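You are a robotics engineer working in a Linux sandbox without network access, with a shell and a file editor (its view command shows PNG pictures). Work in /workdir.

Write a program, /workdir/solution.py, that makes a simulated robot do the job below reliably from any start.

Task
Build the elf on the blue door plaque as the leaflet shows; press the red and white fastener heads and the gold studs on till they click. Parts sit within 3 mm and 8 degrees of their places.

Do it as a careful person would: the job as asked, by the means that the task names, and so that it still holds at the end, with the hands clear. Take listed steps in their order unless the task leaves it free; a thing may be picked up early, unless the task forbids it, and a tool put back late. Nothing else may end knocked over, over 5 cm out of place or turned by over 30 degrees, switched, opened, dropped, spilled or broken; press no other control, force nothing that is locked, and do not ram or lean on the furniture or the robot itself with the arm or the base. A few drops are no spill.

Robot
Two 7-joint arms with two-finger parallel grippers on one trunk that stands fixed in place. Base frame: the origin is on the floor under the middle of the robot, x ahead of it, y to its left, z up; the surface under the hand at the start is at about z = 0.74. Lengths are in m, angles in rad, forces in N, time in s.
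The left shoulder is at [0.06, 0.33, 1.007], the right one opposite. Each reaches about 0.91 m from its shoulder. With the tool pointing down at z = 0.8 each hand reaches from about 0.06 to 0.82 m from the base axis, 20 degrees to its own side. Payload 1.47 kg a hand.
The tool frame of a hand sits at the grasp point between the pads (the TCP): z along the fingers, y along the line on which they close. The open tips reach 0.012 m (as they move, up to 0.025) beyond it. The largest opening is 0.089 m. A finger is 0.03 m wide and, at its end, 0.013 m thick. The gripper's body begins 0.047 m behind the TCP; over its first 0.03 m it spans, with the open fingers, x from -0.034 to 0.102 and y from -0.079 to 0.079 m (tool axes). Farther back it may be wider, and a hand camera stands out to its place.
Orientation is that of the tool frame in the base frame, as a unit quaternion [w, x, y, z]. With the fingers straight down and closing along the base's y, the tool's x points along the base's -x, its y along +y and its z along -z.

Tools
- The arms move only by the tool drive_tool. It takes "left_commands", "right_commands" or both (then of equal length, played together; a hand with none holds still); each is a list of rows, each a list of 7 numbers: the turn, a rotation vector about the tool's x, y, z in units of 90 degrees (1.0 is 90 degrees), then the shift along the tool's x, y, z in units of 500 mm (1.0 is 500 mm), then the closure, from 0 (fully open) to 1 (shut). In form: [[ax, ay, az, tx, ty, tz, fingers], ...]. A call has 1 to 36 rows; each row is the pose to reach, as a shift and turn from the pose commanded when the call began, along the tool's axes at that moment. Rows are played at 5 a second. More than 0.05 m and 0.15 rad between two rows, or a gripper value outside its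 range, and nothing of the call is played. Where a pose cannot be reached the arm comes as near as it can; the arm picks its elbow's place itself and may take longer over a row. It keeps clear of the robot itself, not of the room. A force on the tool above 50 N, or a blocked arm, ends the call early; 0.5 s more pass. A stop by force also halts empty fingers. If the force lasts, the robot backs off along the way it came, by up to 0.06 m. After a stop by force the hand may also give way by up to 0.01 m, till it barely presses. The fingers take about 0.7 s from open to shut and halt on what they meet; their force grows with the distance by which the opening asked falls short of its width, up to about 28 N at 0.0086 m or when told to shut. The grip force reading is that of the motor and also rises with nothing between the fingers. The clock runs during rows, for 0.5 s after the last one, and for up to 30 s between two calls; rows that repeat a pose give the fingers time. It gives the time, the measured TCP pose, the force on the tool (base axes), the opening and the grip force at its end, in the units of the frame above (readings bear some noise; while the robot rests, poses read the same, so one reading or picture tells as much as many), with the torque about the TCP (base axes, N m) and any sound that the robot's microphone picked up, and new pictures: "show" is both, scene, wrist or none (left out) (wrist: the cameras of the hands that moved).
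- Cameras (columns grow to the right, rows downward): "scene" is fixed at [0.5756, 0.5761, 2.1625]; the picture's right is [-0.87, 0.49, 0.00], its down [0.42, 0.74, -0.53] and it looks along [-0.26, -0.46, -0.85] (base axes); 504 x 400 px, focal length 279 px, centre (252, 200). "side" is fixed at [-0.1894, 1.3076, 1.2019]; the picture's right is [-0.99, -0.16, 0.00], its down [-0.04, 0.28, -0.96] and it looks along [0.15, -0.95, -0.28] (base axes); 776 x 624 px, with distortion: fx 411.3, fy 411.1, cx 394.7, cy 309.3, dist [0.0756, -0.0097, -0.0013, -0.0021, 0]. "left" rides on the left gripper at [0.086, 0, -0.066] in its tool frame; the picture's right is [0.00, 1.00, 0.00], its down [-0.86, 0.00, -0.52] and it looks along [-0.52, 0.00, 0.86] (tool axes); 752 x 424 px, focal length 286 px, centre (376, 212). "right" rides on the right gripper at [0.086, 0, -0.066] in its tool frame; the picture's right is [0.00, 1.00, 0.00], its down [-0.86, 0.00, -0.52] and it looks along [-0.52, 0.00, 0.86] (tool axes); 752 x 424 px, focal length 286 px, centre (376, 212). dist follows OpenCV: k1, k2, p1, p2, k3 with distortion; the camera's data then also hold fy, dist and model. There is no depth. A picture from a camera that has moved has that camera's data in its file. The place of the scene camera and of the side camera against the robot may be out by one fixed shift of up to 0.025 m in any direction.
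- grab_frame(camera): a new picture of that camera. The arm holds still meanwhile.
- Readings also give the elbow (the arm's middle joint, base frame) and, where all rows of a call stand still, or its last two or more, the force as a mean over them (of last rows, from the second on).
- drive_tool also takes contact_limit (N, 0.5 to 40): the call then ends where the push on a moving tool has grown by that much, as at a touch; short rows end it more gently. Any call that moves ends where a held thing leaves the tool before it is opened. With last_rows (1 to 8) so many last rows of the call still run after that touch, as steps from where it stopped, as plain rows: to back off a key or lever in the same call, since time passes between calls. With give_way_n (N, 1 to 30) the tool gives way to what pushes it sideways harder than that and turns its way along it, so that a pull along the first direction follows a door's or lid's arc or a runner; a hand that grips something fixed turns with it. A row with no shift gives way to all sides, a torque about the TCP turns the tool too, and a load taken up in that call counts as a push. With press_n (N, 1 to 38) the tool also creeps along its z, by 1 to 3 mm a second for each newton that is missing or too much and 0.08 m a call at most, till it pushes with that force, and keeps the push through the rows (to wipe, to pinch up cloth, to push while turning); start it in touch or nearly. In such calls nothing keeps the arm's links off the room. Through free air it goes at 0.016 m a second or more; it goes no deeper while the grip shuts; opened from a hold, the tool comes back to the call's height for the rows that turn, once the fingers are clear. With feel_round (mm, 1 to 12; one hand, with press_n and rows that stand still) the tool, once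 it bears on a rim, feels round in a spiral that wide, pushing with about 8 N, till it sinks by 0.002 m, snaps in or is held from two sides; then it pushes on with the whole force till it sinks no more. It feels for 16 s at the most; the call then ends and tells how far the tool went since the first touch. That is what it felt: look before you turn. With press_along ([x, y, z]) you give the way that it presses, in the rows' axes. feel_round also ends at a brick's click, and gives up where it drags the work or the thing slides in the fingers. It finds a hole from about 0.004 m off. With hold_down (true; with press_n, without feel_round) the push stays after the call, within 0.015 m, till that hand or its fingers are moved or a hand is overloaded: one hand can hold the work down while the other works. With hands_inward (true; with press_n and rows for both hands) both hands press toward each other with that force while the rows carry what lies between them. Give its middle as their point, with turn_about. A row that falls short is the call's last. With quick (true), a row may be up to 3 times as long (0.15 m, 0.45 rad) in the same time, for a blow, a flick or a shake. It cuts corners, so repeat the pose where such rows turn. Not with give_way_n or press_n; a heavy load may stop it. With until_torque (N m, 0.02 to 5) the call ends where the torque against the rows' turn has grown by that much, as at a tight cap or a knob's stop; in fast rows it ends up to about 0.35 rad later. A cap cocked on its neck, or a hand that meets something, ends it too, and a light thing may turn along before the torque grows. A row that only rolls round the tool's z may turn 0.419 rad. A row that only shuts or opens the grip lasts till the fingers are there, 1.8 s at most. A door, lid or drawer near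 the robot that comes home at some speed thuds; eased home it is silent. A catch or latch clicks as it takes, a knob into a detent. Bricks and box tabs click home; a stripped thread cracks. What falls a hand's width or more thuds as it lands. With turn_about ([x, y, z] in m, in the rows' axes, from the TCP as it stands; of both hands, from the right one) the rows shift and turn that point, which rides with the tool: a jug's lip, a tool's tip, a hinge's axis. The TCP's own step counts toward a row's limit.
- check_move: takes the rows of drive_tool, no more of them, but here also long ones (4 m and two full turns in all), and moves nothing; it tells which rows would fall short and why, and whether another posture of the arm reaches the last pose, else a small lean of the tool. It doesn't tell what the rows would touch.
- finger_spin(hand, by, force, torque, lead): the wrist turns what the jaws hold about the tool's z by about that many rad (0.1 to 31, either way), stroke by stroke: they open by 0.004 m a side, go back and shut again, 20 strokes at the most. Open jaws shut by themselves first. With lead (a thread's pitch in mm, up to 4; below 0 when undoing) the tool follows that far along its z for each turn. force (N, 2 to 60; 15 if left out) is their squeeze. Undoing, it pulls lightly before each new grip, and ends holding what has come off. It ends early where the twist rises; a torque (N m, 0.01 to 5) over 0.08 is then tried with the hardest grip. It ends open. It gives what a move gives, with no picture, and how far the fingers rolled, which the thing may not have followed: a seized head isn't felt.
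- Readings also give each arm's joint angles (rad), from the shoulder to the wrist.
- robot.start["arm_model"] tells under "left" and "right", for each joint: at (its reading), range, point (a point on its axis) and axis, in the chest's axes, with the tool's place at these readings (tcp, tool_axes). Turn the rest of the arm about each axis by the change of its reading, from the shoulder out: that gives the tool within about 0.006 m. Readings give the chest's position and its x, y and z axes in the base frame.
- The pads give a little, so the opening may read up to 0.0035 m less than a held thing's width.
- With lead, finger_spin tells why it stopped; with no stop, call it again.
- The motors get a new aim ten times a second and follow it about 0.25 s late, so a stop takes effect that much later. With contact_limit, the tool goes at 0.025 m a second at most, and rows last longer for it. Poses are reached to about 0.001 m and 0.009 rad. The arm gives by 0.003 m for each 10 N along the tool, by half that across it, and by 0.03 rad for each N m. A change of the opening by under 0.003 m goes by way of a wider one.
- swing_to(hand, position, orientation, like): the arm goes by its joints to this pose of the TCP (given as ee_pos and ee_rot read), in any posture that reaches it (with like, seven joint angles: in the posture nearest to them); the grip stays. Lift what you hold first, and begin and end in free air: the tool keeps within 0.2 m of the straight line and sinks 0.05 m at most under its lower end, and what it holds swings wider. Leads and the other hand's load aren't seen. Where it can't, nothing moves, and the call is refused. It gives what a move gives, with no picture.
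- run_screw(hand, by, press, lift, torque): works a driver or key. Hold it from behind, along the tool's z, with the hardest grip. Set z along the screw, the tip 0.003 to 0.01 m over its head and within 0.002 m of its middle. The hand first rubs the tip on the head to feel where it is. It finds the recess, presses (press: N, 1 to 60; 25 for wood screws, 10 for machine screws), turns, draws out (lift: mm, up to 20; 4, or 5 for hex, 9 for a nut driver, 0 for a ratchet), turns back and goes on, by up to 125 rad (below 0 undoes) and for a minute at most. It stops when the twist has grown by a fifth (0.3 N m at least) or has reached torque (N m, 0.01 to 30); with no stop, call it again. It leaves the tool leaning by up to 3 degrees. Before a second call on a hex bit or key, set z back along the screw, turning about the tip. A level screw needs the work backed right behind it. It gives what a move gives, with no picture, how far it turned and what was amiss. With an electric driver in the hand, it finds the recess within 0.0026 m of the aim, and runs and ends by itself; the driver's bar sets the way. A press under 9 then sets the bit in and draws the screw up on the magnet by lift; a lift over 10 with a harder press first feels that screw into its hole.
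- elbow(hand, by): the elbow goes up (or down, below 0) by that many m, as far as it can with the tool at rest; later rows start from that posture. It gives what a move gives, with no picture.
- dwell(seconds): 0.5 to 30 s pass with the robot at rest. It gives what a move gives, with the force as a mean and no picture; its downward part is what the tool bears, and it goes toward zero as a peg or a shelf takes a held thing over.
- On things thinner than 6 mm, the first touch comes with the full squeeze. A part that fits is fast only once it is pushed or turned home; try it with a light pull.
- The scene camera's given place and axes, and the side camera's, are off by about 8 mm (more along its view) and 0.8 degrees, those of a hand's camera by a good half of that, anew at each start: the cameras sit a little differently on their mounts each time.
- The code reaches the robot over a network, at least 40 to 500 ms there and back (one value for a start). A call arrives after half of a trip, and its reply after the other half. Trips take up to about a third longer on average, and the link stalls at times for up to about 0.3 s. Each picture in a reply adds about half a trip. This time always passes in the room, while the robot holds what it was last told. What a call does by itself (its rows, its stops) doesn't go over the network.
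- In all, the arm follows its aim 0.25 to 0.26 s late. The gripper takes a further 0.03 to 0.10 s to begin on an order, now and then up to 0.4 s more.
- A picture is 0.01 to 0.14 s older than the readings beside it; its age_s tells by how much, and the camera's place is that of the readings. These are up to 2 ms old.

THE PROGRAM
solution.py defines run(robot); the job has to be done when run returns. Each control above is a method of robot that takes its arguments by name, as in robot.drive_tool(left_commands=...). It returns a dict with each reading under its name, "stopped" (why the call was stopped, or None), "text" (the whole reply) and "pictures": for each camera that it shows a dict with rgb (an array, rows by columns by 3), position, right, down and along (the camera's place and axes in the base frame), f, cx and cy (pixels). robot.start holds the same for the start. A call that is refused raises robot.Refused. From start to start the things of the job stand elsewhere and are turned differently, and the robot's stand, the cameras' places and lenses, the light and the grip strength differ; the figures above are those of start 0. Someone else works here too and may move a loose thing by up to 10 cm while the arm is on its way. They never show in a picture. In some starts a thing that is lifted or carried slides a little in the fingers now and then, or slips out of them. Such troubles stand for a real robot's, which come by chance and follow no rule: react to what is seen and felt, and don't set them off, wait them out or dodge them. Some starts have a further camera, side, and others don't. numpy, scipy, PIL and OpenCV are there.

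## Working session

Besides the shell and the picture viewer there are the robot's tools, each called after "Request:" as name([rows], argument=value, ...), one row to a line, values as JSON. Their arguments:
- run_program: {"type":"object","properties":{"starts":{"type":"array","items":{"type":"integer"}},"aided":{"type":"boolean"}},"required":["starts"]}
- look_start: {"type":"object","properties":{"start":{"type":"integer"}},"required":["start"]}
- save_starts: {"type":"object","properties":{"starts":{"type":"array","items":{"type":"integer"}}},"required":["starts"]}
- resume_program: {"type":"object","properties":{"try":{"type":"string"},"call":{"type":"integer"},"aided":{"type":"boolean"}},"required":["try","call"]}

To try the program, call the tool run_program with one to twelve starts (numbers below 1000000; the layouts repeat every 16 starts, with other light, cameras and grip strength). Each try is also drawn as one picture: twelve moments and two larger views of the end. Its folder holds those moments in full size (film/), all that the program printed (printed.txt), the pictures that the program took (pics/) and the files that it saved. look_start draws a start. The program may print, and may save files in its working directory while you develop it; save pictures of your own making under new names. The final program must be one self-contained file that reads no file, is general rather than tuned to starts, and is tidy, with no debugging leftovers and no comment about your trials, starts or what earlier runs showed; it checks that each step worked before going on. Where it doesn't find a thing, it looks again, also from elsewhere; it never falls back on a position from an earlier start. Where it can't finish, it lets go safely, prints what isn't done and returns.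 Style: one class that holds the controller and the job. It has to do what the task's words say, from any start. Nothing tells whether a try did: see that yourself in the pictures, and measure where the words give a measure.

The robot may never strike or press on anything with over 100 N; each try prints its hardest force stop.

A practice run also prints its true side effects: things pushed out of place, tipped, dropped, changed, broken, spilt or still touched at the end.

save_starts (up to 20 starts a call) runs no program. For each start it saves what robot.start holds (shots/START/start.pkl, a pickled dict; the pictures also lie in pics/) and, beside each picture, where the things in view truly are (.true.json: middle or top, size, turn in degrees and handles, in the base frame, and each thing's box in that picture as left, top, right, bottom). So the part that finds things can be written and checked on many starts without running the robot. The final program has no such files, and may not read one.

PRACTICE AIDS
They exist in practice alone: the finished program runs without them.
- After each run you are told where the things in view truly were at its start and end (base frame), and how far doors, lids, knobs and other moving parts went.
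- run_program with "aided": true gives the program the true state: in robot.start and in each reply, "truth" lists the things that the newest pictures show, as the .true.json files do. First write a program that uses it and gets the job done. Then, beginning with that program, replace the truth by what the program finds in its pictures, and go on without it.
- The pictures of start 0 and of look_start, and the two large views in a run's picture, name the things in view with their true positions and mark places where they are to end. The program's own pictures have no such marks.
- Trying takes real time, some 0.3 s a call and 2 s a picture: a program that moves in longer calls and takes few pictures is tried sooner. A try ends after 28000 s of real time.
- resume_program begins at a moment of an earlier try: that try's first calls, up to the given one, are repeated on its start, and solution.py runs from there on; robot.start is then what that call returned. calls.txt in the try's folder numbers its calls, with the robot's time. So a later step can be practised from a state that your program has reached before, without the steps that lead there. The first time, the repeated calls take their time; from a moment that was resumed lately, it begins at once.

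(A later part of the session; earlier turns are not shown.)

```bash
cd /workdir && cat src/17_table.py
```

```text
# ---------------------------------------------------------------- what lies on the table

DRAWINGS = [make_drawing(kind, mirrored) for kind, mirrored in (
    ("head", False), ("tunic", False), ("boot", False), ("boot", True), ("hand", False), ("hand", True),
    ("thigh", False), ("sleeve", False))]
BACKS = [make_back(drawing) for drawing in DRAWINGS]


def face_up(shape):
    return shape.front if shape.face_down else shape


def place_of(thing):
    return apply(thing.pose, thing.shape.middle)


def distance(first, second):
    return np.linalg.norm((place_of(first) - place_of(second))[:2])


def count_of(shape, things):
    return sum(face_up(thing.shape) is face_up(shape) for thing in things)


def lacking(seats, things):
    """Those of the seats for which there is none among these things."""
    return [seat for number, seat in enumerate(seats) if count_of(seat.shape, seats[:number]) >= count_of(seat.shape, things)]


def on_plaque(plaque, point):
    return (abs(apply(inv(plaque), point)[:2]) < PLAQUE_HALF).all()


def underside(shape, at):
    return apply(at, shape.bottom)[:, 2].min()


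def covers(thing, point, margin=0.0):
    """Whether a point lies over or under a thing, seen from above."""
    outline = apply(thing.pose, thing.shape.outline)[:, :2] / MM
    return cv2.pointPolygonTest(np.float32(outline), tuple(map(float, point[:2] / MM)), True) > -margin / MM


def sees(view, point, steepness=0.5):
    return (sample(view.free, project(view, point)) > 0.9) & (unit(point - view.camera[:3, 3])[..., 2] < -steepness)


def fit_in_space(views, first, fit):
    """Carry a fit from one picture over to all that see the part; its depth is sought along the line of sight."""
    others = [view for view in views if view is not first and sees(view, place_of(fit))]
    views = [first] + sorted(others, key=lambda view: np.linalg.norm(place_of(fit) - view.camera[:3, 3]))[:2]
    sight = place_of(fit) - first.camera[:3, 3]
    slid = [moved(fit.pose, sight * (z - place_of(fit)[2]) / sight[2]) for z in TABLE_Z + np.arange(4, 32, 3) * MM]
    hits = [sum(edge_offsets(view, fit.shape, part, 2).found.sum() for view in views) for part in slid]
    joint = fit_print(views, fit.shape, slid[np.argmax(hits)] if others else fit.pose)
    return joint if joint.score > 0.7 * fit.score else fit


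def confirm(views, thing, relief=None):
    """A known thing as these pictures show it, or None if it isn't there."""
    views = [view for view in views if sees(view, place_of(thing))]
    if not views:
        return None
    if thing.shape.flat:
        fit = fit_print(views, thing.shape, thing.pose)
        return fit if fit.score > 0.6 and fit.visible > 0.4 else None
    fit = locate_cap(views, thing, relief)
    colours = [cap_colour(cap_tones(view, place_of(fit))) for view in views]
    return fit if fit.score > 0.28 and thing.shape.kind in colours else None


def refit(views, shape, guess, shift, lift, tip, turn):
    """Refine a pose of which it is known how far it may be out: sideways, in height, in slope and in its turn."""
    if shape.flat:
        return fit_print(views, shape, guess, (shift, shift, lift, tip, tip, turn))
    spread = np.sqrt((guess[:3, :3].T ** 2) @ np.square((shift, shift, lift)))
    return fit_cap(views, shape, guess, (*spread, tip, tip))


def last_check(view, thing, at):
    """A thing's pose with one more picture taken into account; None if that shows it to have moved."""
    now = refit([view], thing.shape, at, 4 * MM, 0.3 * MM, 0.01, 0.1)
    if now.score < (0.5 if thing.shape.flat else 0.25) or np.linalg.norm((now.pose - at)[:3, 3]) > 3 * MM:
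        return None
    lift, tip = (2 * MM, 0.04) if thing.shape.flat else (0.05 * MM, 0.002)
    return refit(thing.views + [view], thing.shape, at, 3 * MM, lift, tip, 0.1).pose


def finger_middle(view):
    """How far beside the tool's axis the fingers have closed: the line about which their picture is symmetric."""
    step = 0.1 * MM
    across, back = np.meshgrid(np.arange(-260, 261) * step, np.arange(1, 22) * MM)
    points = np.dstack([np.full_like(back, PAD_HALF), across, tip_depth(view.opening) - back])
    shade = np.log(sample(view.rgb, project(view, apply(view.tool, points))).max(-1) + 20)
    edges = np.tanh(8 * (shade[:, 6:] - shade[:, :-6]))
    mirrored = [-(np.roll(edges, -shift, 1) * np.roll(edges, -shift, 1)[:, ::-1]).sum() for shift in range(-20, 21)]
    return (np.argmax(mirrored) - 20) * step


def measure_load(view, load):
    """The pose of the thing in the hand, which may have slid along the pads; one picture can't tell its height."""
    view = Record(**vars(view))
    expected, across = view.tool @ load.pose, view.tool[:3, 1]
    if load.shape.flat:
        # The hand may throw a deep shadow on the part.
        spots = load.shape.top[::5]
        shown, paint = sample(view.rgb, project(view, apply(expected, spots))), load.shape.rgb[cell_index(load.shape.grid, spots)]
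        view.rgb = view.rgb * np.float32(np.clip(0.8 * np.median(paint.sum(1) / (shown.sum(1) + 1)), 1, 3))
    else:
        expected = moved(expected, (finger_middle(view) - load.pose[1, 3]) * across)
        # Only a cap's front and back stand out between the pads.
        left, right = (project(view, expected[:3, 3] + side * 5.6 * MM * across)[0] for side in (-1, 1))
        view.free = np.zeros_like(view.free)
        view.free[:, int(left):int(right) + 2] = 1
    fits = []
    for slide in np.array((0, -2, 2, -4, 4, -6, 6, -8, 8)) * MM:
        guess = moved(expected, slide * unit(view.tool[:3, 0] * (1, 1, 0)))
        fits.append(refit([view], load.shape, guess, 4 * MM, 0.1 * MM, 0.06, 0.2) if load.shape.flat
                    else fit_cap([view], load.shape, guess, np.array((1.5, 0.05, 0.05, 5, 10)) * MM))
        fits[-1].score -= abs(slide) / 0.08
    best = best_of(fits)
    return best.pose if best.score > (0.45 if load.shape.flat else 0.3) else expected


def sits(views, drawing, seat):
    """Whether a flat part lies on its seat, level and all the way down."""
    fit = refit(views, drawing, seat, 4 * MM, 4 * MM, 0.1, 0.1)
    errors = apply(fit.pose, drawing.holes) - apply(seat, drawing.holes)
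    return fit.score > 0.55 and np.linalg.norm(errors, axis=1).max() < 2.5 * MM and slope_of(fit.pose) < 5 * DEG


def paint_spots(view):
    """Where the picture shows patches of the parts' red or green: place and area of each."""
    colour = tint(view.rgb)[..., 0]
    spots = []
    for mask in (colour > 0.2, colour < -0.07):
        mask = cv2.morphologyEx(np.uint8(mask & (view.free > 0)), cv2.MORPH_OPEN, disc(1))
        _, _, boxes, middles = cv2.connectedComponentsWithStats(mask)
        places = on_level(view, middles[1:], PLAQUE_Z)
        depths = apply(inv(view.camera), places)[:, 2]
        areas = boxes[1:, 4] * (depths / view.f) ** 2 * depths / (view.camera[2, 3] - PLAQUE_Z)
        spots += [(place, area) for place, area in zip(places, areas) if 260 * MM ** 2 < area < 0.012]
    return spots


def hole_spots(view):
    """Where the picture shows dark dots on plain card, taken to lie at the plaque's height."""
    shade = cv2.GaussianBlur(view.rgb[..., 2], (0, 0), 1.3)
    dark = (shade == cv2.erode(shade, disc(4))) & (shade < 0.75 * cv2.morphologyEx(shade, cv2.MORPH_CLOSE, disc(7)))
    spots = []
    for place in on_level(view, np.argwhere(dark & (view.free > 0))[:, ::-1], PLAQUE_Z):
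        ring = cap_tones(view, place, ((5.2, 12),))
        if sees(view, place) and abs(tint(ring)).max() < 0.055 and ring[:, 2].min() > max(0.75 * ring[:, 2].max(), 60):
            spots.append(place)
    return spots


def find_prints(views, wanted, middle, half, known):
    """Fits of the parts that lie face up, found by their paint."""
    spots = [(np.linalg.norm(place - view.camera[:3, 3]), place, area, view) for view in views
             for place, area in paint_spots(view) if (abs(place - middle)[:2] < half).all() and sees(view, place)]
    fits = []
    for _, place, area, view in sorted(spots, key=lambda spot: spot[0]):
        sure = [fit for fit in fits if fit.score > 0.85]
        if any(covers(thing, place, 4 * MM) for thing in known + sure):
            continue
        left = [drawing for drawing in DRAWINGS
                if count_of(drawing, wanted) > count_of(drawing, sure) and area < 1.3 * drawing.area]
        matches = [match_print(view, drawing, place, drawing.reach * 0.75, PLAQUE_Z, known + sure) for drawing in left]
        tries = [fit_print([view], match.shape, match.pose) for match in matches if match.misfit < 0.17]
        tries = [fit for fit in tries if fit.score > 0.55 and fit.visible > 0.6]
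        if tries:
            best = best_of(tries)
            fits.append(Record(shape=best.shape, pose=fit_in_space(views, view, best).pose, score=best.score))
    return fits


def find_strays(views, missing, middle, half, known):
    """Fits of parts that have gone missing; they may lie on others, so their print is sought all over the stretch."""
    fits = []
    for drawing, view in product(DRAWINGS, views):
        if count_of(drawing, missing):
            twins = [thing for thing in known if thing.shape.kind == drawing.kind]
            matches = [match_print(view, drawing, middle, half, PLAQUE_Z + z * MM, twins) for z in (0, 12, 24)]
            fit = best_of(fit_print([view], drawing, match.pose, (0.02, 0.02, 0.01, 0.3, 0.3, 0.5)) for match in matches)
            if fit.score > 0.55 and fit.visible > 0.6 and all(distance(fit, twin) > 8 * MM for twin in twins):
                fits.append(Record(shape=drawing, pose=fit_in_space(views, view, fit).pose, score=fit.score))
    return fits


def find_backs(views, wanted, middle, half):
    """Fits of the parts that lie face down, found by pairs of their holes."""
    backs, fits = [back for back in BACKS if count_of(back, wanted)], []
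    for view in views if backs else ():
        eye = view.camera[:3, 3]
        spots = [place for place in hole_spots(view) if (abs(place - middle)[:2] < half + 0.03).all()]
        for (first, second), back in product(permutations(spots, 2), backs):
            span, seen = back.holes[1] - back.holes[0], (second - first)[:2]
            between = eye + ((first + second) / 2 - eye) * np.linalg.norm(span) / np.linalg.norm(seen)
            if -0.035 < between[2] - PLAQUE_Z < 0.035:
                guess = flat_pose(*between, np.arctan2(*seen[::-1]) - np.arctan2(*span[::-1]))
                fit = fit_print([view], back, guess @ pose(None, (*-back.holes[:2].mean(0), 0)))
                if fit.score > 0.6 and fit.visible > 0.6:
                    fits.append(Record(shape=back, pose=fit_in_space(views, view, fit).pose, score=fit.score))
    return fits


def surest(fits, wanted):
    """The best of these fits that lie apart, no more of each shape than are wanted."""
    found = []
    for fit in sorted(fits, key=lambda fit: -fit.score):
        spare = count_of(fit.shape, wanted) > count_of(fit.shape, found)
        if spare and fit.score > 0.6 and not any(covers(other, place_of(fit)) for other in found):
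            found.append(fit)
    return found


def find_parts(views, wanted, middle, half, known):
    """Flat parts in a stretch of the table, other than the known ones; wanted lists the seats that need one."""
    return surest(find_prints(views, wanted, middle, half, known) + find_backs(views, wanted, middle, half), wanted)


def find_caps(views, middle, half, parts, seated, plaque, leaflet):
    """Loose caps in a stretch of the table, the surest first; they are taken to stand upright."""
    def on_any(things, spot):
        pixel = project(spot.view, spot.place)
        return any(covers(thing, on_level(spot.view, pixel, place_of(thing)[2] + height), margin)
                   for thing in things for height, margin in ((0, 2 * MM), (8 * MM, -8 * MM)))

    fittings, spots = cKDTree(apply(plaque, FITTINGS)), []
    for spot in chain(*(spot_caps(view, middle, half, BOARD_Z + 3 * MM) for view in views)):
        sight = np.array([on_level(spot.view, project(spot.view, spot.place), PLAQUE_Z + z * MM) for z in (5, 11, 17)])
        if on_plaque(plaque, sight[0]):
            spot.place = sight[0]
        # Prints and pegs can look round too, so a cap among them has to show more clearly.
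        if on_any(seated, spot) or fittings.query(sight)[0].min() < 6 * MM:
            spot.place, spot.score = sight[1], spot.score - 0.27
        known = on_any(parts + [thing for thing in seated if not thing.shape.flat], spot)
        if spot.score > 0.5 and not known and leaflet_height(leaflet, spot.place) == TABLE_Z:
            spots.append(spot)
    groups = []
    for spot in sorted(spots, key=lambda spot: -spot.score):
        near = [group for group in groups if np.linalg.norm(group[0].place - spot.place) < 11 * MM]
        if near:
            near[0].append(spot)
        else:
            groups.append([spot])
    return [Record(shape=CAPS[group[0].colour], pose=pose(None, np.mean([spot.place for spot in group], 0)),
                   score=group[0].score) for group in groups]


def mosaic(views, grid, z):
    """The median of the pictures on a level grid; NaN where none looks down on it."""
    layers = []
    for view in views:
        rgb, seen = from_above(view, grid, z)
        seen &= np.linalg.norm(grid.xy - view.camera[:2, 3], axis=-1) < 1.3 * (view.camera[2, 3] - z)
        layers.append(np.where(seen[..., None], rgb, np.nan))
    layers = np.sort(layers, 0)
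    count = (~np.isnan(layers)).sum(0, keepdims=True)
    return np.take_along_axis(layers, count // 2, 0)[0]


def find_boards(views, plaque):
    """The corners of the wooden boards beside the plaque."""
    boards = []
    for side in (-1, 1):
        grid = ground_grid(plaque[:3, 3] + (0, side * 0.31, 0), (0.24, 0.2), 1.5 * MM)
        yellow = np.nan_to_num(tint(mosaic(views, grid, BOARD_Z))[..., 1])
        wood = np.median(yellow[yellow > 0.05]) if (yellow > 0.05).any() else 1.0
        mask = cv2.morphologyEx(np.uint8(abs(yellow - wood) < 0.42 * wood), cv2.MORPH_OPEN, disc(3))
        points = grid.xy[mask > 0]
        # Each side lies where the count of wooden cells falls off most sharply.
        best = (0,)
        for yaw in np.arange(-20, 20, 0.25) * DEG:
            axes = flat_pose(0, 0, 0, yaw)[:2, :2]
            sharpness, limits = 0, []
            for along in ((points - grid.xy.mean((0, 1))) @ axes).T:
                counts = np.histogram(along, 400, (-0.3, 0.3))[0]
                rise = np.convolve(counts, (1, 1, 1, -1, -1, -1), "same")
                first = rise[:180].argmax()
                last = first + 150 + rise[first + 150:first + 240].argmin()
                sharpness += rise[first] - rise[last]
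                limits.append(np.array([first, last]) * 1.5 * MM - 0.3)
            if sharpness > best[0]:
                best = (sharpness, np.array([(limits[0][i], limits[1][j]) for i, j in ((0, 0), (0, 1), (1, 1), (1, 0))])
                        @ axes.T + grid.xy.mean((0, 1)))
        boards += [trim_board(views, corners, wood) for corners in best[1:]]
    return boards


def trim_board(views, corners, wood):
    """Move each side of a board to where the pictures that look down steeply show the wood to end."""
    steps, corners = np.arange(-10, 10.1, 0.25) * MM, corners.copy()
    for first, second in ((0, 1), (1, 2), (2, 3), (3, 0)):
        out = unit(corners[first] - corners[first - 1])
        spots, offsets = np.linspace(corners[first], corners[second], 30)[1:-1], []
        for view in views:
            level = TABLE_Z if (view.camera[:2, 3] - spots[0]) @ out > 0 else BOARD_Z
            pixels = project(view, at_height(spots[:, None] + steps[:, None] * out, level))
            yellow = tint(sample(view.rgb, pixels))[..., 1] / wood
            clean = (abs(yellow[:, :12].mean(1) - 1) < 0.4) & (yellow[:, -12:].mean(1) < 0.4)
            clean &= sees(view, at_height(spots, level), 0.7)
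            offsets += list(steps[4:-4][(yellow[:, :-8] - yellow[:, 8:]).argmax(1)][clean])
        if len(offsets) > 5:
            corners[[first, second]] += np.median(offsets) * out
    return corners


def find_leaflet(views, plaque):
    """The middle of the leaflet's foot, the first long straight edge behind the plaque; its x points backward."""
    grid = ground_grid(plaque[:3, 3] + (0.26, 0, 0), (0.13, 0.45), 1.5 * MM)
    shade = cv2.GaussianBlur(np.log(mosaic(views, grid, TABLE_Z).mean(-1) + 30), (0, 0), 0.8, sigmaY=3)
    slope = np.clip(np.nan_to_num(abs(np.gradient(shade, axis=1))), 0, 0.03)
    feet = [flat_pose(plaque[0, 3] + ahead, plaque[1, 3], TABLE_Z, yaw)
            for ahead in np.arange(0.2, 0.33, 1.5 * MM) for yaw in np.arange(-10, 10.1, 0.5) * DEG]
    line = np.c_[np.zeros(60), np.linspace(-0.145, 0.145, 60)]
    strength = np.percentile(sample(slope, cells(grid, [apply(foot, line) for foot in feet])), 25, axis=1)
    first = np.argmax(strength >= 0.6 * strength.max())
    foot = feet[first + strength[first:first + 160].argmax()]
    across = np.arange(-0.44, 0.44, 5 * MM)
    edge = np.max([sample(slope, cells(grid, apply(foot, np.c_[np.full(len(across), ahead * MM), across])))
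                   for ahead in (-1.5, 0, 1.5)], 0)
    return foot @ pose(None, (0, across[np.convolve(edge, np.ones(int(2 * LEAFLET_HALF / (5 * MM))), "same").argmax()], 0))


def leaflet_height(leaflet, points):
    """How high the leaflet stands at these places, with a margin round it."""
    behind, across = np.moveaxis(apply(inv(leaflet), points)[..., :2], -1, 0)
    under = (behind > -4 * MM) & (abs(across) < LEAFLET_HALF + 0.015)
    return TABLE_Z + under * np.clip(0.02 + behind / np.tan(LEAFLET_LEAN), 0, 0.35)


def find_foam(views, grid, things):
    """Which cells of a grid show the boards' dark foam pads, and which cells show at all."""
    shown, dark = np.zeros(grid.shape, bool), np.ones(grid.shape, bool)
    for view in views:
        rgb, seen = from_above(view, grid, FOAM_Z)
        hidden = np.zeros(grid.shape, np.uint8)
        for thing in things:
            if sees(view, place_of(thing), 0.3):
                outline = on_level(view, project(view, apply(thing.pose, thing.shape.outline)), FOAM_Z)
                fill(hidden, cells(grid, outline), 1)
        seen &= np.linalg.norm(grid.xy - view.camera[:2, 3], axis=-1) < view.camera[2, 3] - FOAM_Z
        seen &= cv2.dilate(hidden, disc(2)) == 0
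        shown |= seen
        dark &= ~seen | ((rgb.max(-1) < 110) & (abs(tint(rgb)).max(-1) < 0.07))
    return cv2.morphologyEx(np.uint8(dark & shown), cv2.MORPH_OPEN, disc(3)) > 0, shown
```

```bash
cd /workdir && cat src/10_geometry.py
```

```text
# ---------------------------------------------------------------- geometry

def pose(turn=None, shift=(0, 0, 0)):
    matrix = np.eye(4)
    matrix[:3, :3] = np.eye(3) if turn is None else turn
    matrix[:3, 3] = shift
    return matrix


def flat_pose(x, y, z, yaw):
    return pose(Rotation.from_euler("z", yaw).as_matrix(), (x, y, z))


def nudge(six):
    """The pose for a shift followed by a rotation vector."""
    return pose(Rotation.from_rotvec(six[3:6]).as_matrix(), six[:3])


def as_six(matrix):
    return np.r_[matrix[:3, 3], Rotation.from_matrix(matrix[:3, :3]).as_rotvec()]


def inv(matrix):
    return pose(matrix[:3, :3].T, -matrix[:3, :3].T @ matrix[:3, 3])


def moved(matrix, shift):
    return pose(matrix[:3, :3], matrix[:3, 3] + shift)


def raised(matrix, height):
    return moved(matrix, (0, 0, height))


def apply(matrix, points):
    """Carry points into the outer frame; points with two coordinates have z = 0."""
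    points = np.asarray(points, float)
    return points @ matrix[:3, :points.shape[-1]].T + matrix[:3, 3]


def yaw_of(matrix):
    return np.arctan2(matrix[1, 0], matrix[0, 0])


def slope_of(matrix):
    return np.arccos(np.clip(matrix[2, 2], -1, 1))


def wrap(angle):
    return (angle + np.pi) % (2 * np.pi) - np.pi


def heading(angle):
    return np.stack([np.cos(angle), np.sin(angle)], -1)


def unit(vectors):
    return vectors / (np.linalg.norm(vectors, axis=-1, keepdims=True) + 1e-12)


def tool_turn(yaw, tilt, roll=0.0):
    """A tool orientation: yaw 0 has the camera toward the robot, and a positive tilt lifts the camera's side."""
    return Rotation.from_euler("ZYX", (yaw, tilt, roll)).as_matrix() @ DOWN


def tool_angles(tool):
    return Rotation.from_matrix(tool[:3, :3] @ DOWN).as_euler("ZYX")


def tip_depth(opening):
    """How far the finger tips reach beyond the TCP; the fingers swing on links 0.055 m long."""
    return np.sqrt(0.055 ** 2 - (0.0355 - (FULL_OPENING - opening) / 2) ** 2) - 0.030


def number_pairs(text):
    return np.array([pair.split(",") for pair in text.split()], float)


def best_of(fits):
    return max(fits, key=lambda fit: fit.score)


def disc(radius):
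    return cv2.getStructuringElement(cv2.MORPH_ELLIPSE, (2 * int(round(radius)) + 1,) * 2)


def fill(image, polygon, value):
    cv2.fillPoly(image, [np.round(np.asarray(polygon) * 16).astype(np.int32)], value, shift=4)


def circle(middle, radius, count=32):
    return np.asarray(middle) + radius * heading(np.arange(count) * 2 * np.pi / count)


def box(middle, half):
    return np.asarray(middle) + np.asarray(half) * ((-1, -1), (-1, 1), (1, 1), (1, -1))


def along_outline(polygon, step, shift=0.0):
    """Evenly spaced points round a polygon."""
    ring = np.vstack([polygon, polygon[:1]])
    along = np.r_[0, np.cumsum(np.linalg.norm(np.diff(ring, axis=0), axis=1))]
    steps = (np.arange(0, along[-1], step) + shift) % along[-1]
    return np.stack([np.interp(steps, along, ring[:, k]) for k in (0, 1)], 1)


def at_height(points, z):
    return np.concatenate([points, np.full_like(points[..., :1], z)], -1)


def face(polygon, z):
    """Points a millimetre apart that cover a level polygon."""
    grid = ground_grid(np.mean(polygon, 0), np.ptp(polygon, axis=0), MM)
    inside = np.zeros(grid.shape, np.uint8)
    fill(inside, cells(grid, polygon), 1)
    return at_height(grid.xy[inside > 0], z)


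def sample(image, points, outside=0.0):
    """Bilinear values of an image at pixel places of any shape."""
    flat = np.asarray(points, np.float32).reshape(-1, 2)
    flat = np.pad(flat, ((0, -len(flat) % 512), (0, 0))).reshape(-1, 512, 2)
    values = cv2.remap(image, flat, None, cv2.INTER_LINEAR, borderValue=(outside,) * 4)
    shape = np.shape(points)[:-1]
    return values.reshape(-1, *image.shape[2:])[:int(np.prod(shape))].reshape(shape + image.shape[2:])


def ground_grid(middle, half, step):
    """A square-celled grid over the table; columns run along x and rows along y."""
    count = np.ceil(np.broadcast_to(half, 2) / step).astype(int)
    corner = np.asarray(middle[:2]) - count * step
    xy = np.stack(np.meshgrid(*(corner[k] + np.arange(2 * count[k] + 1) * step for k in (0, 1))), -1)
    return Record(corner=corner, step=step, xy=xy, shape=xy.shape[:2])


def cells(grid, points):
    return (np.asarray(points)[..., :2] - grid.corner) / grid.step


def cell_index(grid, points):
    """Rows and columns of the cells that these points lie in."""
    column, row = np.moveaxis(np.clip(np.round(cells(grid, points)), 0, np.array(grid.shape[::-1]) - 1), -1, 0)
    return row.astype(int), column.astype(int)


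# ---------------------------------------------------------------- cameras

def project(view, points):
    local = apply(inv(view.camera), points)
    return local[..., :2] / np.maximum(local[..., 2:], 1e-3) * view.f + view.centre


def rays(view, pixels):
    flat = (np.asarray(pixels, float) - view.centre) / view.f
    return unit(np.concatenate([flat, np.ones_like(flat[..., :1])], -1) @ view.camera[:3, :3].T)


def on_level(view, pixels, z):
    """Where the rays through these pixels meet the height z."""
    way, eye = rays(view, pixels), view.camera[:3, 3]
    return eye + way * ((z - eye[2]) / np.minimum(way[..., 2:], -1e-3))


def free_mask(view):
    """1 where the picture isn't hidden by the hand's own fingers."""
    mask = np.ones(view.rgb.shape[:2], np.uint8)
    tip, inner = tip_depth(view.opening), view.opening / 2
    for side in (-1, 1):
        finger = [(x * PAD_HALF, side * (inner + y), tip - back) for x in (-1, 1)
                  for y, back in ((0, 0), (FINGER_THICK, 0), (0, 0.07), (0.027, 0.04))]
        link = [(x * 0.02, side * y, tip - back) for x in (-1, 1)
                for y, back in ((inner, 0.045), (inner + 0.036, 0.04), (0.015, 0.085), (0.075, 0.075))]
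        for body in (finger, link):
            fill(mask, cv2.convexHull(project(view, apply(view.tool, body)).astype(np.float32))[:, 0], 0)
    mask[[0, -1]] = mask[:, [0, -1]] = 0
    return cv2.erode(mask, disc(3)).astype(np.float32)


def from_above(view, grid, z):
    """The picture redrawn on a level grid at height z, and where it shows anything."""
    pixels = project(view, at_height(grid.xy, z)).astype(np.float32)
    coarse = grid.step * view.f / max(view.camera[2, 3] - z, 0.05)
    rgb = cv2.GaussianBlur(view.rgb, (0, 0), 0.4 * coarse) if coarse > 1.3 else view.rgb
    return cv2.remap(rgb, pixels, None, cv2.INTER_LINEAR), cv2.remap(view.free, pixels, None, cv2.INTER_LINEAR) > 0.9


def tint(rgb):
    """Red against green and green against blue, both nearly free of brightness."""
    rgb = np.asarray(rgb, np.float32)
    return (rgb[..., :2] - rgb[..., 1:]) / (rgb.sum(-1, keepdims=True) + 40)


# ---------------------------------------------------------------- the plaque

FLAKE_PLACES = number_pairs(FLAKES) * 0.01 * MM


def find_flakes(view):
    """Pixel places of small white spots on blue."""
    grey = view.rgb @ np.float32([0.6, 0.4, 0.0])
    ground = cv2.morphologyEx(cv2.GaussianBlur(grey, (0, 0), 0.8), cv2.MORPH_OPEN, np.ones((15, 15), np.uint8))
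    bright = cv2.GaussianBlur(grey - ground, (0, 0), 0.7) > 20
    count, labels, boxes, _ = cv2.connectedComponentsWithStats(bright.astype(np.uint8))
    spots = []
    for label in range(1, count):
        x, y, w, h, area = boxes[label]
        if not 2 <= area <= 190 or min(x, y) < 4 or x + w > grey.shape[1] - 4 or y + h > grey.shape[0] - 4:
            continue
        window = np.s_[y - 3:y + h + 3, x - 3:x + w + 3]
        spot = cv2.dilate((labels[window] == label).astype(np.uint8), np.ones((3, 3), np.uint8)) > 0
        ring = view.rgb[window][~spot]
        if np.mean(ring[:, 2] > 1.12 * ring[:, 0]) < 0.95 or ring[:, 0].std() > 11:
            continue
        weight = np.clip(grey[window] - np.median(grey[window][~spot]), 0, None) * spot
        rows, columns = np.mgrid[window]
        spots.append(np.array([(weight * columns).sum(), (weight * rows).sum()]) / weight.sum())
    return np.reshape(spots, (-1, 2))


def plaque_from_flakes(view, guess=None, slack=6 * MM):
    """The plaque's pose as this one picture shows it, with the matched flakes and their pixels; or None."""
    pixels = find_flakes(view)
    if len(pixels) < 9:
        return None
    level = PLAQUE_Z if guess is None else guess[2, 3]
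    seen = on_level(view, pixels, level)[:, :2] @ (1, 1j)
    model = FLAKE_PLACES @ (1, 1j)
    if guess is None:
        yaws, scales, origin, span = np.arange(0, 360, 2) * DEG, np.arange(0.92, 1.09, 0.02), np.median(seen), 0.2
    else:
        turns = np.arange(-(slack // (4 * MM)), slack // (4 * MM) + 1)
        yaws, scales, origin, span = yaw_of(guess) + turns * 1.5 * DEG, (1.0,), guess[:2, 3] @ (1, 1j), slack
    size = 2.5 * MM if guess is None or slack > 8 * MM else 1.2 * MM
    bins = int(2 * span / size) + 2
    best = (0,)
    for factor in (scale * np.exp(1j * yaw) for yaw in yaws for scale in scales):
        offsets = (seen[:, None] - factor * model - origin).ravel()
        offsets = offsets[np.maximum(abs(offsets.real), abs(offsets.imag)) < span]
        index = ((offsets.real + span) // size * bins + (offsets.imag + span) // size).astype(int)
        votes = np.bincount(index, minlength=bins * bins).reshape(bins, bins)
        votes = votes[1:, 1:] + votes[:-1, 1:] + votes[1:, :-1] + votes[:-1, :-1]
        if votes.max() > best[0]:
            cell = (np.array(np.unravel_index(votes.argmax(), votes.shape)) + 1) * size - span
            best = (votes.max(), factor * model + origin + cell @ (1, 1j))
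    if best[0] < 8:
        return None
    expected = project(view, np.c_[best[1].real, best[1].imag, np.full(len(model), level)])
    intrinsic = np.array([[view.f, 0, view.centre[0]], [0, view.f, view.centre[1]], [0, 0, 1]])
    points = np.c_[FLAKE_PLACES, np.zeros(len(model))]
    per_mm = view.f * MM / (view.camera[2, 3] - level)
    for reach in (max(3.5 * per_mm, 4), max(2.5 * per_mm, 3), 2.0, 1.0, 0.7):
        distance, nearest = cKDTree(expected).query(pixels)
        good = distance < reach
        if good.sum() < 9:
            return None
        _, turn, shift = cv2.solvePnP(points[nearest[good]], pixels[good], intrinsic, None, flags=cv2.SOLVEPNP_SQPNP)
        turn, shift = cv2.solvePnPRefineLM(points[nearest[good]], pixels[good], intrinsic, None, turn, shift)
        expected = cv2.projectPoints(points, turn, shift, intrinsic, None)[0][:, 0]
    found = view.camera @ nudge(np.r_[shift[:, 0], turn[:, 0]])
    if slope_of(found) > 6 * DEG or abs(found[2, 3] - level) > 0.03 or good.sum() < (18 if guess is None else 9):
        return None
    return Record(pose=found, points=FLAKE_PLACES[nearest[good]], pixels=pixels[good])


def refine_plaque(view, guess):
    """The plaque's level pose, corrected a little by the flakes in one close picture if enough of them show."""
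    seen = plaque_from_flakes(view, guess)
    if not seen:
        return guess

    def residuals(values):
        error = project(view, apply(guess @ flat_pose(*values), seen.points)) - seen.pixels
        return np.r_[error.ravel(), values / (3 * MM, 3 * MM, MM, DEG)]

    return guess @ flat_pose(*least_squares(residuals, np.zeros(4), x_scale=MM, loss="soft_l1", f_scale=0.5).x)


# ---------------------------------------------------------------- flat parts

def edge_points(polygon, step):
    """Evenly spaced points round a polygon, and the outward normal at each."""
    behind, points, ahead = (along_outline(polygon, step, shift * MM) for shift in (-0.7, 0, 0.7))
    way = np.sign(cv2.contourArea(polygon.astype(np.float32), oriented=True))
    return points, way * unit(ahead - behind) @ np.array([[0, -1], [1, 0]])


def make_drawing(kind, mirrored=False):
    """A part's outline, holes and colour edges, in a frame whose origin is the middle of its holes."""
    flip = np.array([-1 if mirrored else 1, 1])
    origin = np.mean(HOLES[kind], 0) * flip * MM
    holes = np.array(HOLES[kind]) * flip * MM - origin
    layers = [(entry.split(":")[0].strip(), number_pairs(entry.split(":")[1]) * flip * 0.1 * MM - origin)
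              for entry in PRINTS[kind].split(";")[:-1]]
    layers += [("hole", circle(hole, HOLE_RADIUS)) for hole in holes]
    outline = layers[0][1]
    low, high = outline.min(0), outline.max(0)
    grid = ground_grid((low + high) / 2, (high - low) / 2 + 6 * MM, 0.125 * MM)
    names = ["outside"] + list(PAINT)
    labels = np.zeros(grid.shape, np.uint8)
    for name, polygon in layers:
        fill(labels, cells(grid, polygon), names.index(name))
    colours = np.float32([(0, 0, 0)] + list(PAINT.values()))
    depth = cv2.distanceTransform((labels > 0).astype(np.uint8), cv2.DIST_L2, 5) * grid.step
    inside = grid.xy[::8, ::8][labels[::8, ::8] > 0]
    knob, top = None, at_height(inside, 0)
    if kind in KNOBS:
        middle, half, height = (np.array(value) * MM for value in KNOBS[kind])
        knob = Record(middle=middle - origin, half=half, height=float(height))
        knob.outline = circle(knob.middle, half[0]) if kind == "head" else box(knob.middle, half)
        top = np.vstack([top, face(knob.outline, knob.height)])

    def look_up(image, points):
        return image[cell_index(grid, points)]

    edges = []
    for name, polygon in layers[1:]:
        points, normals = edge_points(polygon, (0.7 if name == "hole" else 1.2) * MM)
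        inner, outer = look_up(labels, points - 0.4 * MM * normals), look_up(labels, points + 0.4 * MM * normals)
        keep = (inner == names.index(name)) & (outer < inner) & (look_up(labels, points - 1.5 * MM * normals) == inner)
        rim = look_up(depth, points) < 1.8 * MM
        keep &= np.where(rim, name != "skin", look_up(labels, points + 1.5 * MM * normals) == outer)
        if knob:
            keep &= (abs(points - knob.middle) > knob.half + 4 * MM).any(1)
        change = colours[np.maximum(outer, 1)] - colours[inner]
        # The white rim is too thin to be told from what lies beyond it by brightness, so only colour counts there.
        axis = np.where(rim[:, None], np.sign(change[:, :1] - change[:, 1:2]) * np.array([1, -1, 0]), change)
        edges.append(np.c_[points, normals, axis / ((axis * change).sum(1, keepdims=True) + 1e-9), rim][keep])
    edges, labels = np.vstack(edges), labels[::4, ::4]
    grid = Record(corner=grid.corner, step=4 * grid.step, shape=labels.shape)
    return Record(kind=kind, name=kind + (" (mirrored)" if mirrored else ""), origin=origin, holes=holes, knob=knob,
                  flat=True, face_down=False, top=top, bottom=at_height(outline, -THICK), grips=None, outline=outline,
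                  middle=inside.mean(0), points=edges[:, :2], normals=edges[:, 2:4], axes=edges[:, 4:7],
                  rim=edges[:, 7], grid=grid, rgb=colours[labels], inside=labels > 0, area=len(inside) * MM ** 2,
                  reach=np.linalg.norm(outline - inside.mean(0), axis=1).max(), symmetric=kind in ("sleeve", "thigh"),
                  stamps={})


def make_back(drawing):
    """The same part lying face down: plain card, brighter than its holes and than the shadow round it."""
    outline, holes, middle = (points * (-1, 1) for points in (drawing.outline, drawing.holes, drawing.middle))
    rim = edge_points(outline, 1.2 * MM)
    bores = [edge_points(circle(hole, HOLE_RADIUS), 0.7 * MM) for hole in holes]
    points = np.vstack([rim[0] + 0.5 * MM * rim[1]] + [points for points, _ in bores])
    return Record(kind=drawing.kind, name=f"face-down {drawing.name}", front=drawing, holes=holes, knob=None, flat=True,
                  face_down=True, top=face(outline, 0), bottom=at_height(outline, -THICK), grips=None, outline=outline,
                  middle=middle, points=points, normals=np.vstack([rim[1]] + [-normals for _, normals in bores]),
                  axes=np.tile((0, 0, -1 / 45), (len(points), 1)), rim=np.zeros(len(points)),
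                  symmetric=drawing.symmetric)


def appearance(rgb):
    """Channels for matching a part's print against a picture."""
    return np.dstack([1.3 * np.tanh(tint(rgb) * np.float32([4, 2.5])), 0.45 * np.log(rgb.mean(-1) + 40)]).astype(np.float32)


def stamp(drawing, yaw, step):
    """Weights and appearance of a part turned by yaw, on a grid centred on the part's middle."""
    key = (round(yaw / DEG), step)
    if key not in drawing.stamps:
        if step not in drawing.stamps:
            share = cv2.GaussianBlur(drawing.inside.astype(np.float32), (0, 0), 0.45 * step / drawing.grid.step)
            paint = cv2.GaussianBlur(drawing.rgb, (0, 0), 0.45 * step / drawing.grid.step)
            drawing.stamps[step] = np.dstack([appearance(paint / np.maximum(share, 0.01)[..., None]), share])
        xy = ground_grid((0, 0), drawing.reach, step).xy @ flat_pose(0, 0, 0, yaw)[:2, :2] + drawing.middle
        values = sample(drawing.stamps[step], cells(drawing.grid, xy))
        weight = np.clip(2 * values[..., 3] - 1, 0, 1)
        drawing.stamps[key] = (weight / weight.sum(), values[..., :3])
    return drawing.stamps[key]


def match_print(view, drawing, middle, reach, z, without=()):
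    """The best level pose of a part whose middle is within reach of a point, with its misfit."""
    step = 4 * MM if drawing.knob else 2 * MM
    yaws = np.arange(0, 180 if drawing.symmetric else 360, 10) * DEG
    half = len(stamp(drawing, 0, step)[0]) // 2
    places = ground_grid(middle, reach, step)
    grid = ground_grid(middle, (np.array(places.shape[::-1]) // 2 + half - 0.5) * step, step)
    rgb, seen = from_above(view, grid, z)
    seen = seen.astype(np.uint8)
    for thing in without:
        fill(seen, cells(grid, on_level(view, project(view, apply(thing.pose, thing.shape.outline)), z)), 0)
    looks = appearance(rgb)
    misfits = []
    for yaw in yaws:
        weight, paint = stamp(drawing, round(wrap(yaw) / (2 * DEG)) * 2 * DEG, step)
        image = np.dstack([looks, (looks ** 2).sum(-1), seen]) * seen[..., None]
        kernel = np.dstack([-2 * paint, np.ones_like(weight), (paint ** 2).sum(-1) - 0.2]) * weight[..., None]
        misfits.append(0.2 + sum(cv2.matchTemplate(np.float32(image[..., part]), np.float32(kernel[..., part]),
                                                   cv2.TM_CCORR) for part in (np.s_[:3], np.s_[3:])))
    turn, row, column = np.unravel_index(np.argmin(misfits), np.shape(misfits))
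    found = flat_pose(*places.xy[row, column], z, yaws[turn]) @ pose(None, (*-drawing.middle, 0))
    return Record(shape=drawing, pose=found, misfit=np.min(misfits))


def edge_offsets(view, drawing, part, reach):
    """Look along each edge's normal for the expected change of colour."""
    spots = project(view, apply(part, drawing.points))
    tangents = project(view, apply(part, drawing.points + drawing.normals[:, ::-1] * (-MM, MM))) - spots
    outward = project(view, apply(part, drawing.points + drawing.normals * MM)) - spots
    normals = unit(tangents[:, ::-1] * (-1, 1))
    normals *= np.sign((normals * outward).sum(1))[:, None]
    steps = np.arange(-reach - 1.5, reach + 1.6, 0.5)
    line = spots[:, None] + normals[:, None] * steps[:, None]
    profile = (sample(view.rgb, line) * drawing.axes[:, None]).sum(-1)
    slope = profile[:, 4:] - profile[:, :-4]
    steps = steps[2:-2]
    peak = np.argmax(slope[:, 1:-1] * (1 - 0.4 * (steps[1:-1] / reach) ** 2), 1) + 1
    before, top, after = (slope[np.arange(len(peak)), peak + k] for k in (-1, 0, 1))
    offset = steps[peak] + 0.5 * np.clip((after - before) / (2 * np.maximum(2 * top - before - after, 1e-6)), -1, 1)
    visible = sample(view.free, spots) > 0.9
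    found = visible & (top > 0.2) & (top >= before - 0.02) & (top >= after - 0.02)
    return Record(targets=spots + normals * offset[:, None], normals=normals, offset=offset, visible=visible,
                  found=found)


def fit_print(views, drawing, guess, spread=(0.02, 0.02, 0.008, 0.2, 0.2, 0.5)):
    """Refine a part's pose on the colour edges. spread is how far the guess may be out, in the part's frame."""
    centre = pose(None, (*drawing.middle, 0))
    # Further unknowns: by how many pixels the rim swells, and how far each earlier camera is off against the last.
    trust = 1 / np.r_[spread, 0.15, np.full(3 * len(views) - 3, CAMERA_DOUBT)]
    state = np.zeros(len(trust))

    def at(values):
        part = guess @ centre @ nudge(values) @ inv(centre)
        return [moved(part, shift) for shift in values[7:].reshape(-1, 3)] + [part]

    def residuals(values, seen):
        return np.concatenate([(((project(view, apply(part, drawing.points)) - edge.targets) * edge.normals).sum(1)
                                + values[6] * drawing.rim)[edge.found]
                               for view, part, edge in zip(views, at(values), seen)])

    for reach in (6, 6, 4, 3, 2, 1.5, 1.5):
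        seen = [edge_offsets(view, drawing, part, reach) for view, part in zip(views, at(state))]
        error = residuals(state, seen)
        if len(error) < 25:
            return Record(shape=drawing, pose=guess, score=0.0, visible=0.0)
        slopes = np.stack([(residuals(state + 1e-5 * axis, seen) - error) / 1e-5 for axis in np.eye(len(state))], 1)
        change = np.zeros(len(state))
        for _ in range(4):
            # Neighbouring edge points err alike, so each counts for less than its own scatter would suggest.
            weight = 1 / (1 + ((error + slopes @ change) / (0.22 * reach)) ** 2) ** 2 / (0.45 * reach) ** 2
            normal = slopes.T @ (slopes * weight[:, None]) + np.diag(trust ** 2)
            change = -np.linalg.solve(normal, slopes.T @ (error * weight) + trust ** 2 * state)
        state += change
    seen = [edge_offsets(view, drawing, part, 2) for view, part in zip(views, at(state))]
    visible = sum(edge.visible.sum() for edge in seen)
    per_mm = views[-1].f * MM / np.linalg.norm(guess[:3, 3] - views[-1].camera[:3, 3])
    hits = sum((edge.found & (abs(edge.offset) < np.clip(0.7 * per_mm, 0.9, 1.25))).sum() for edge in seen)
    return Record(shape=drawing, pose=at(state)[-1], score=hits / max(visible, 1),
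                  visible=visible / len(views) / len(drawing.points))
```

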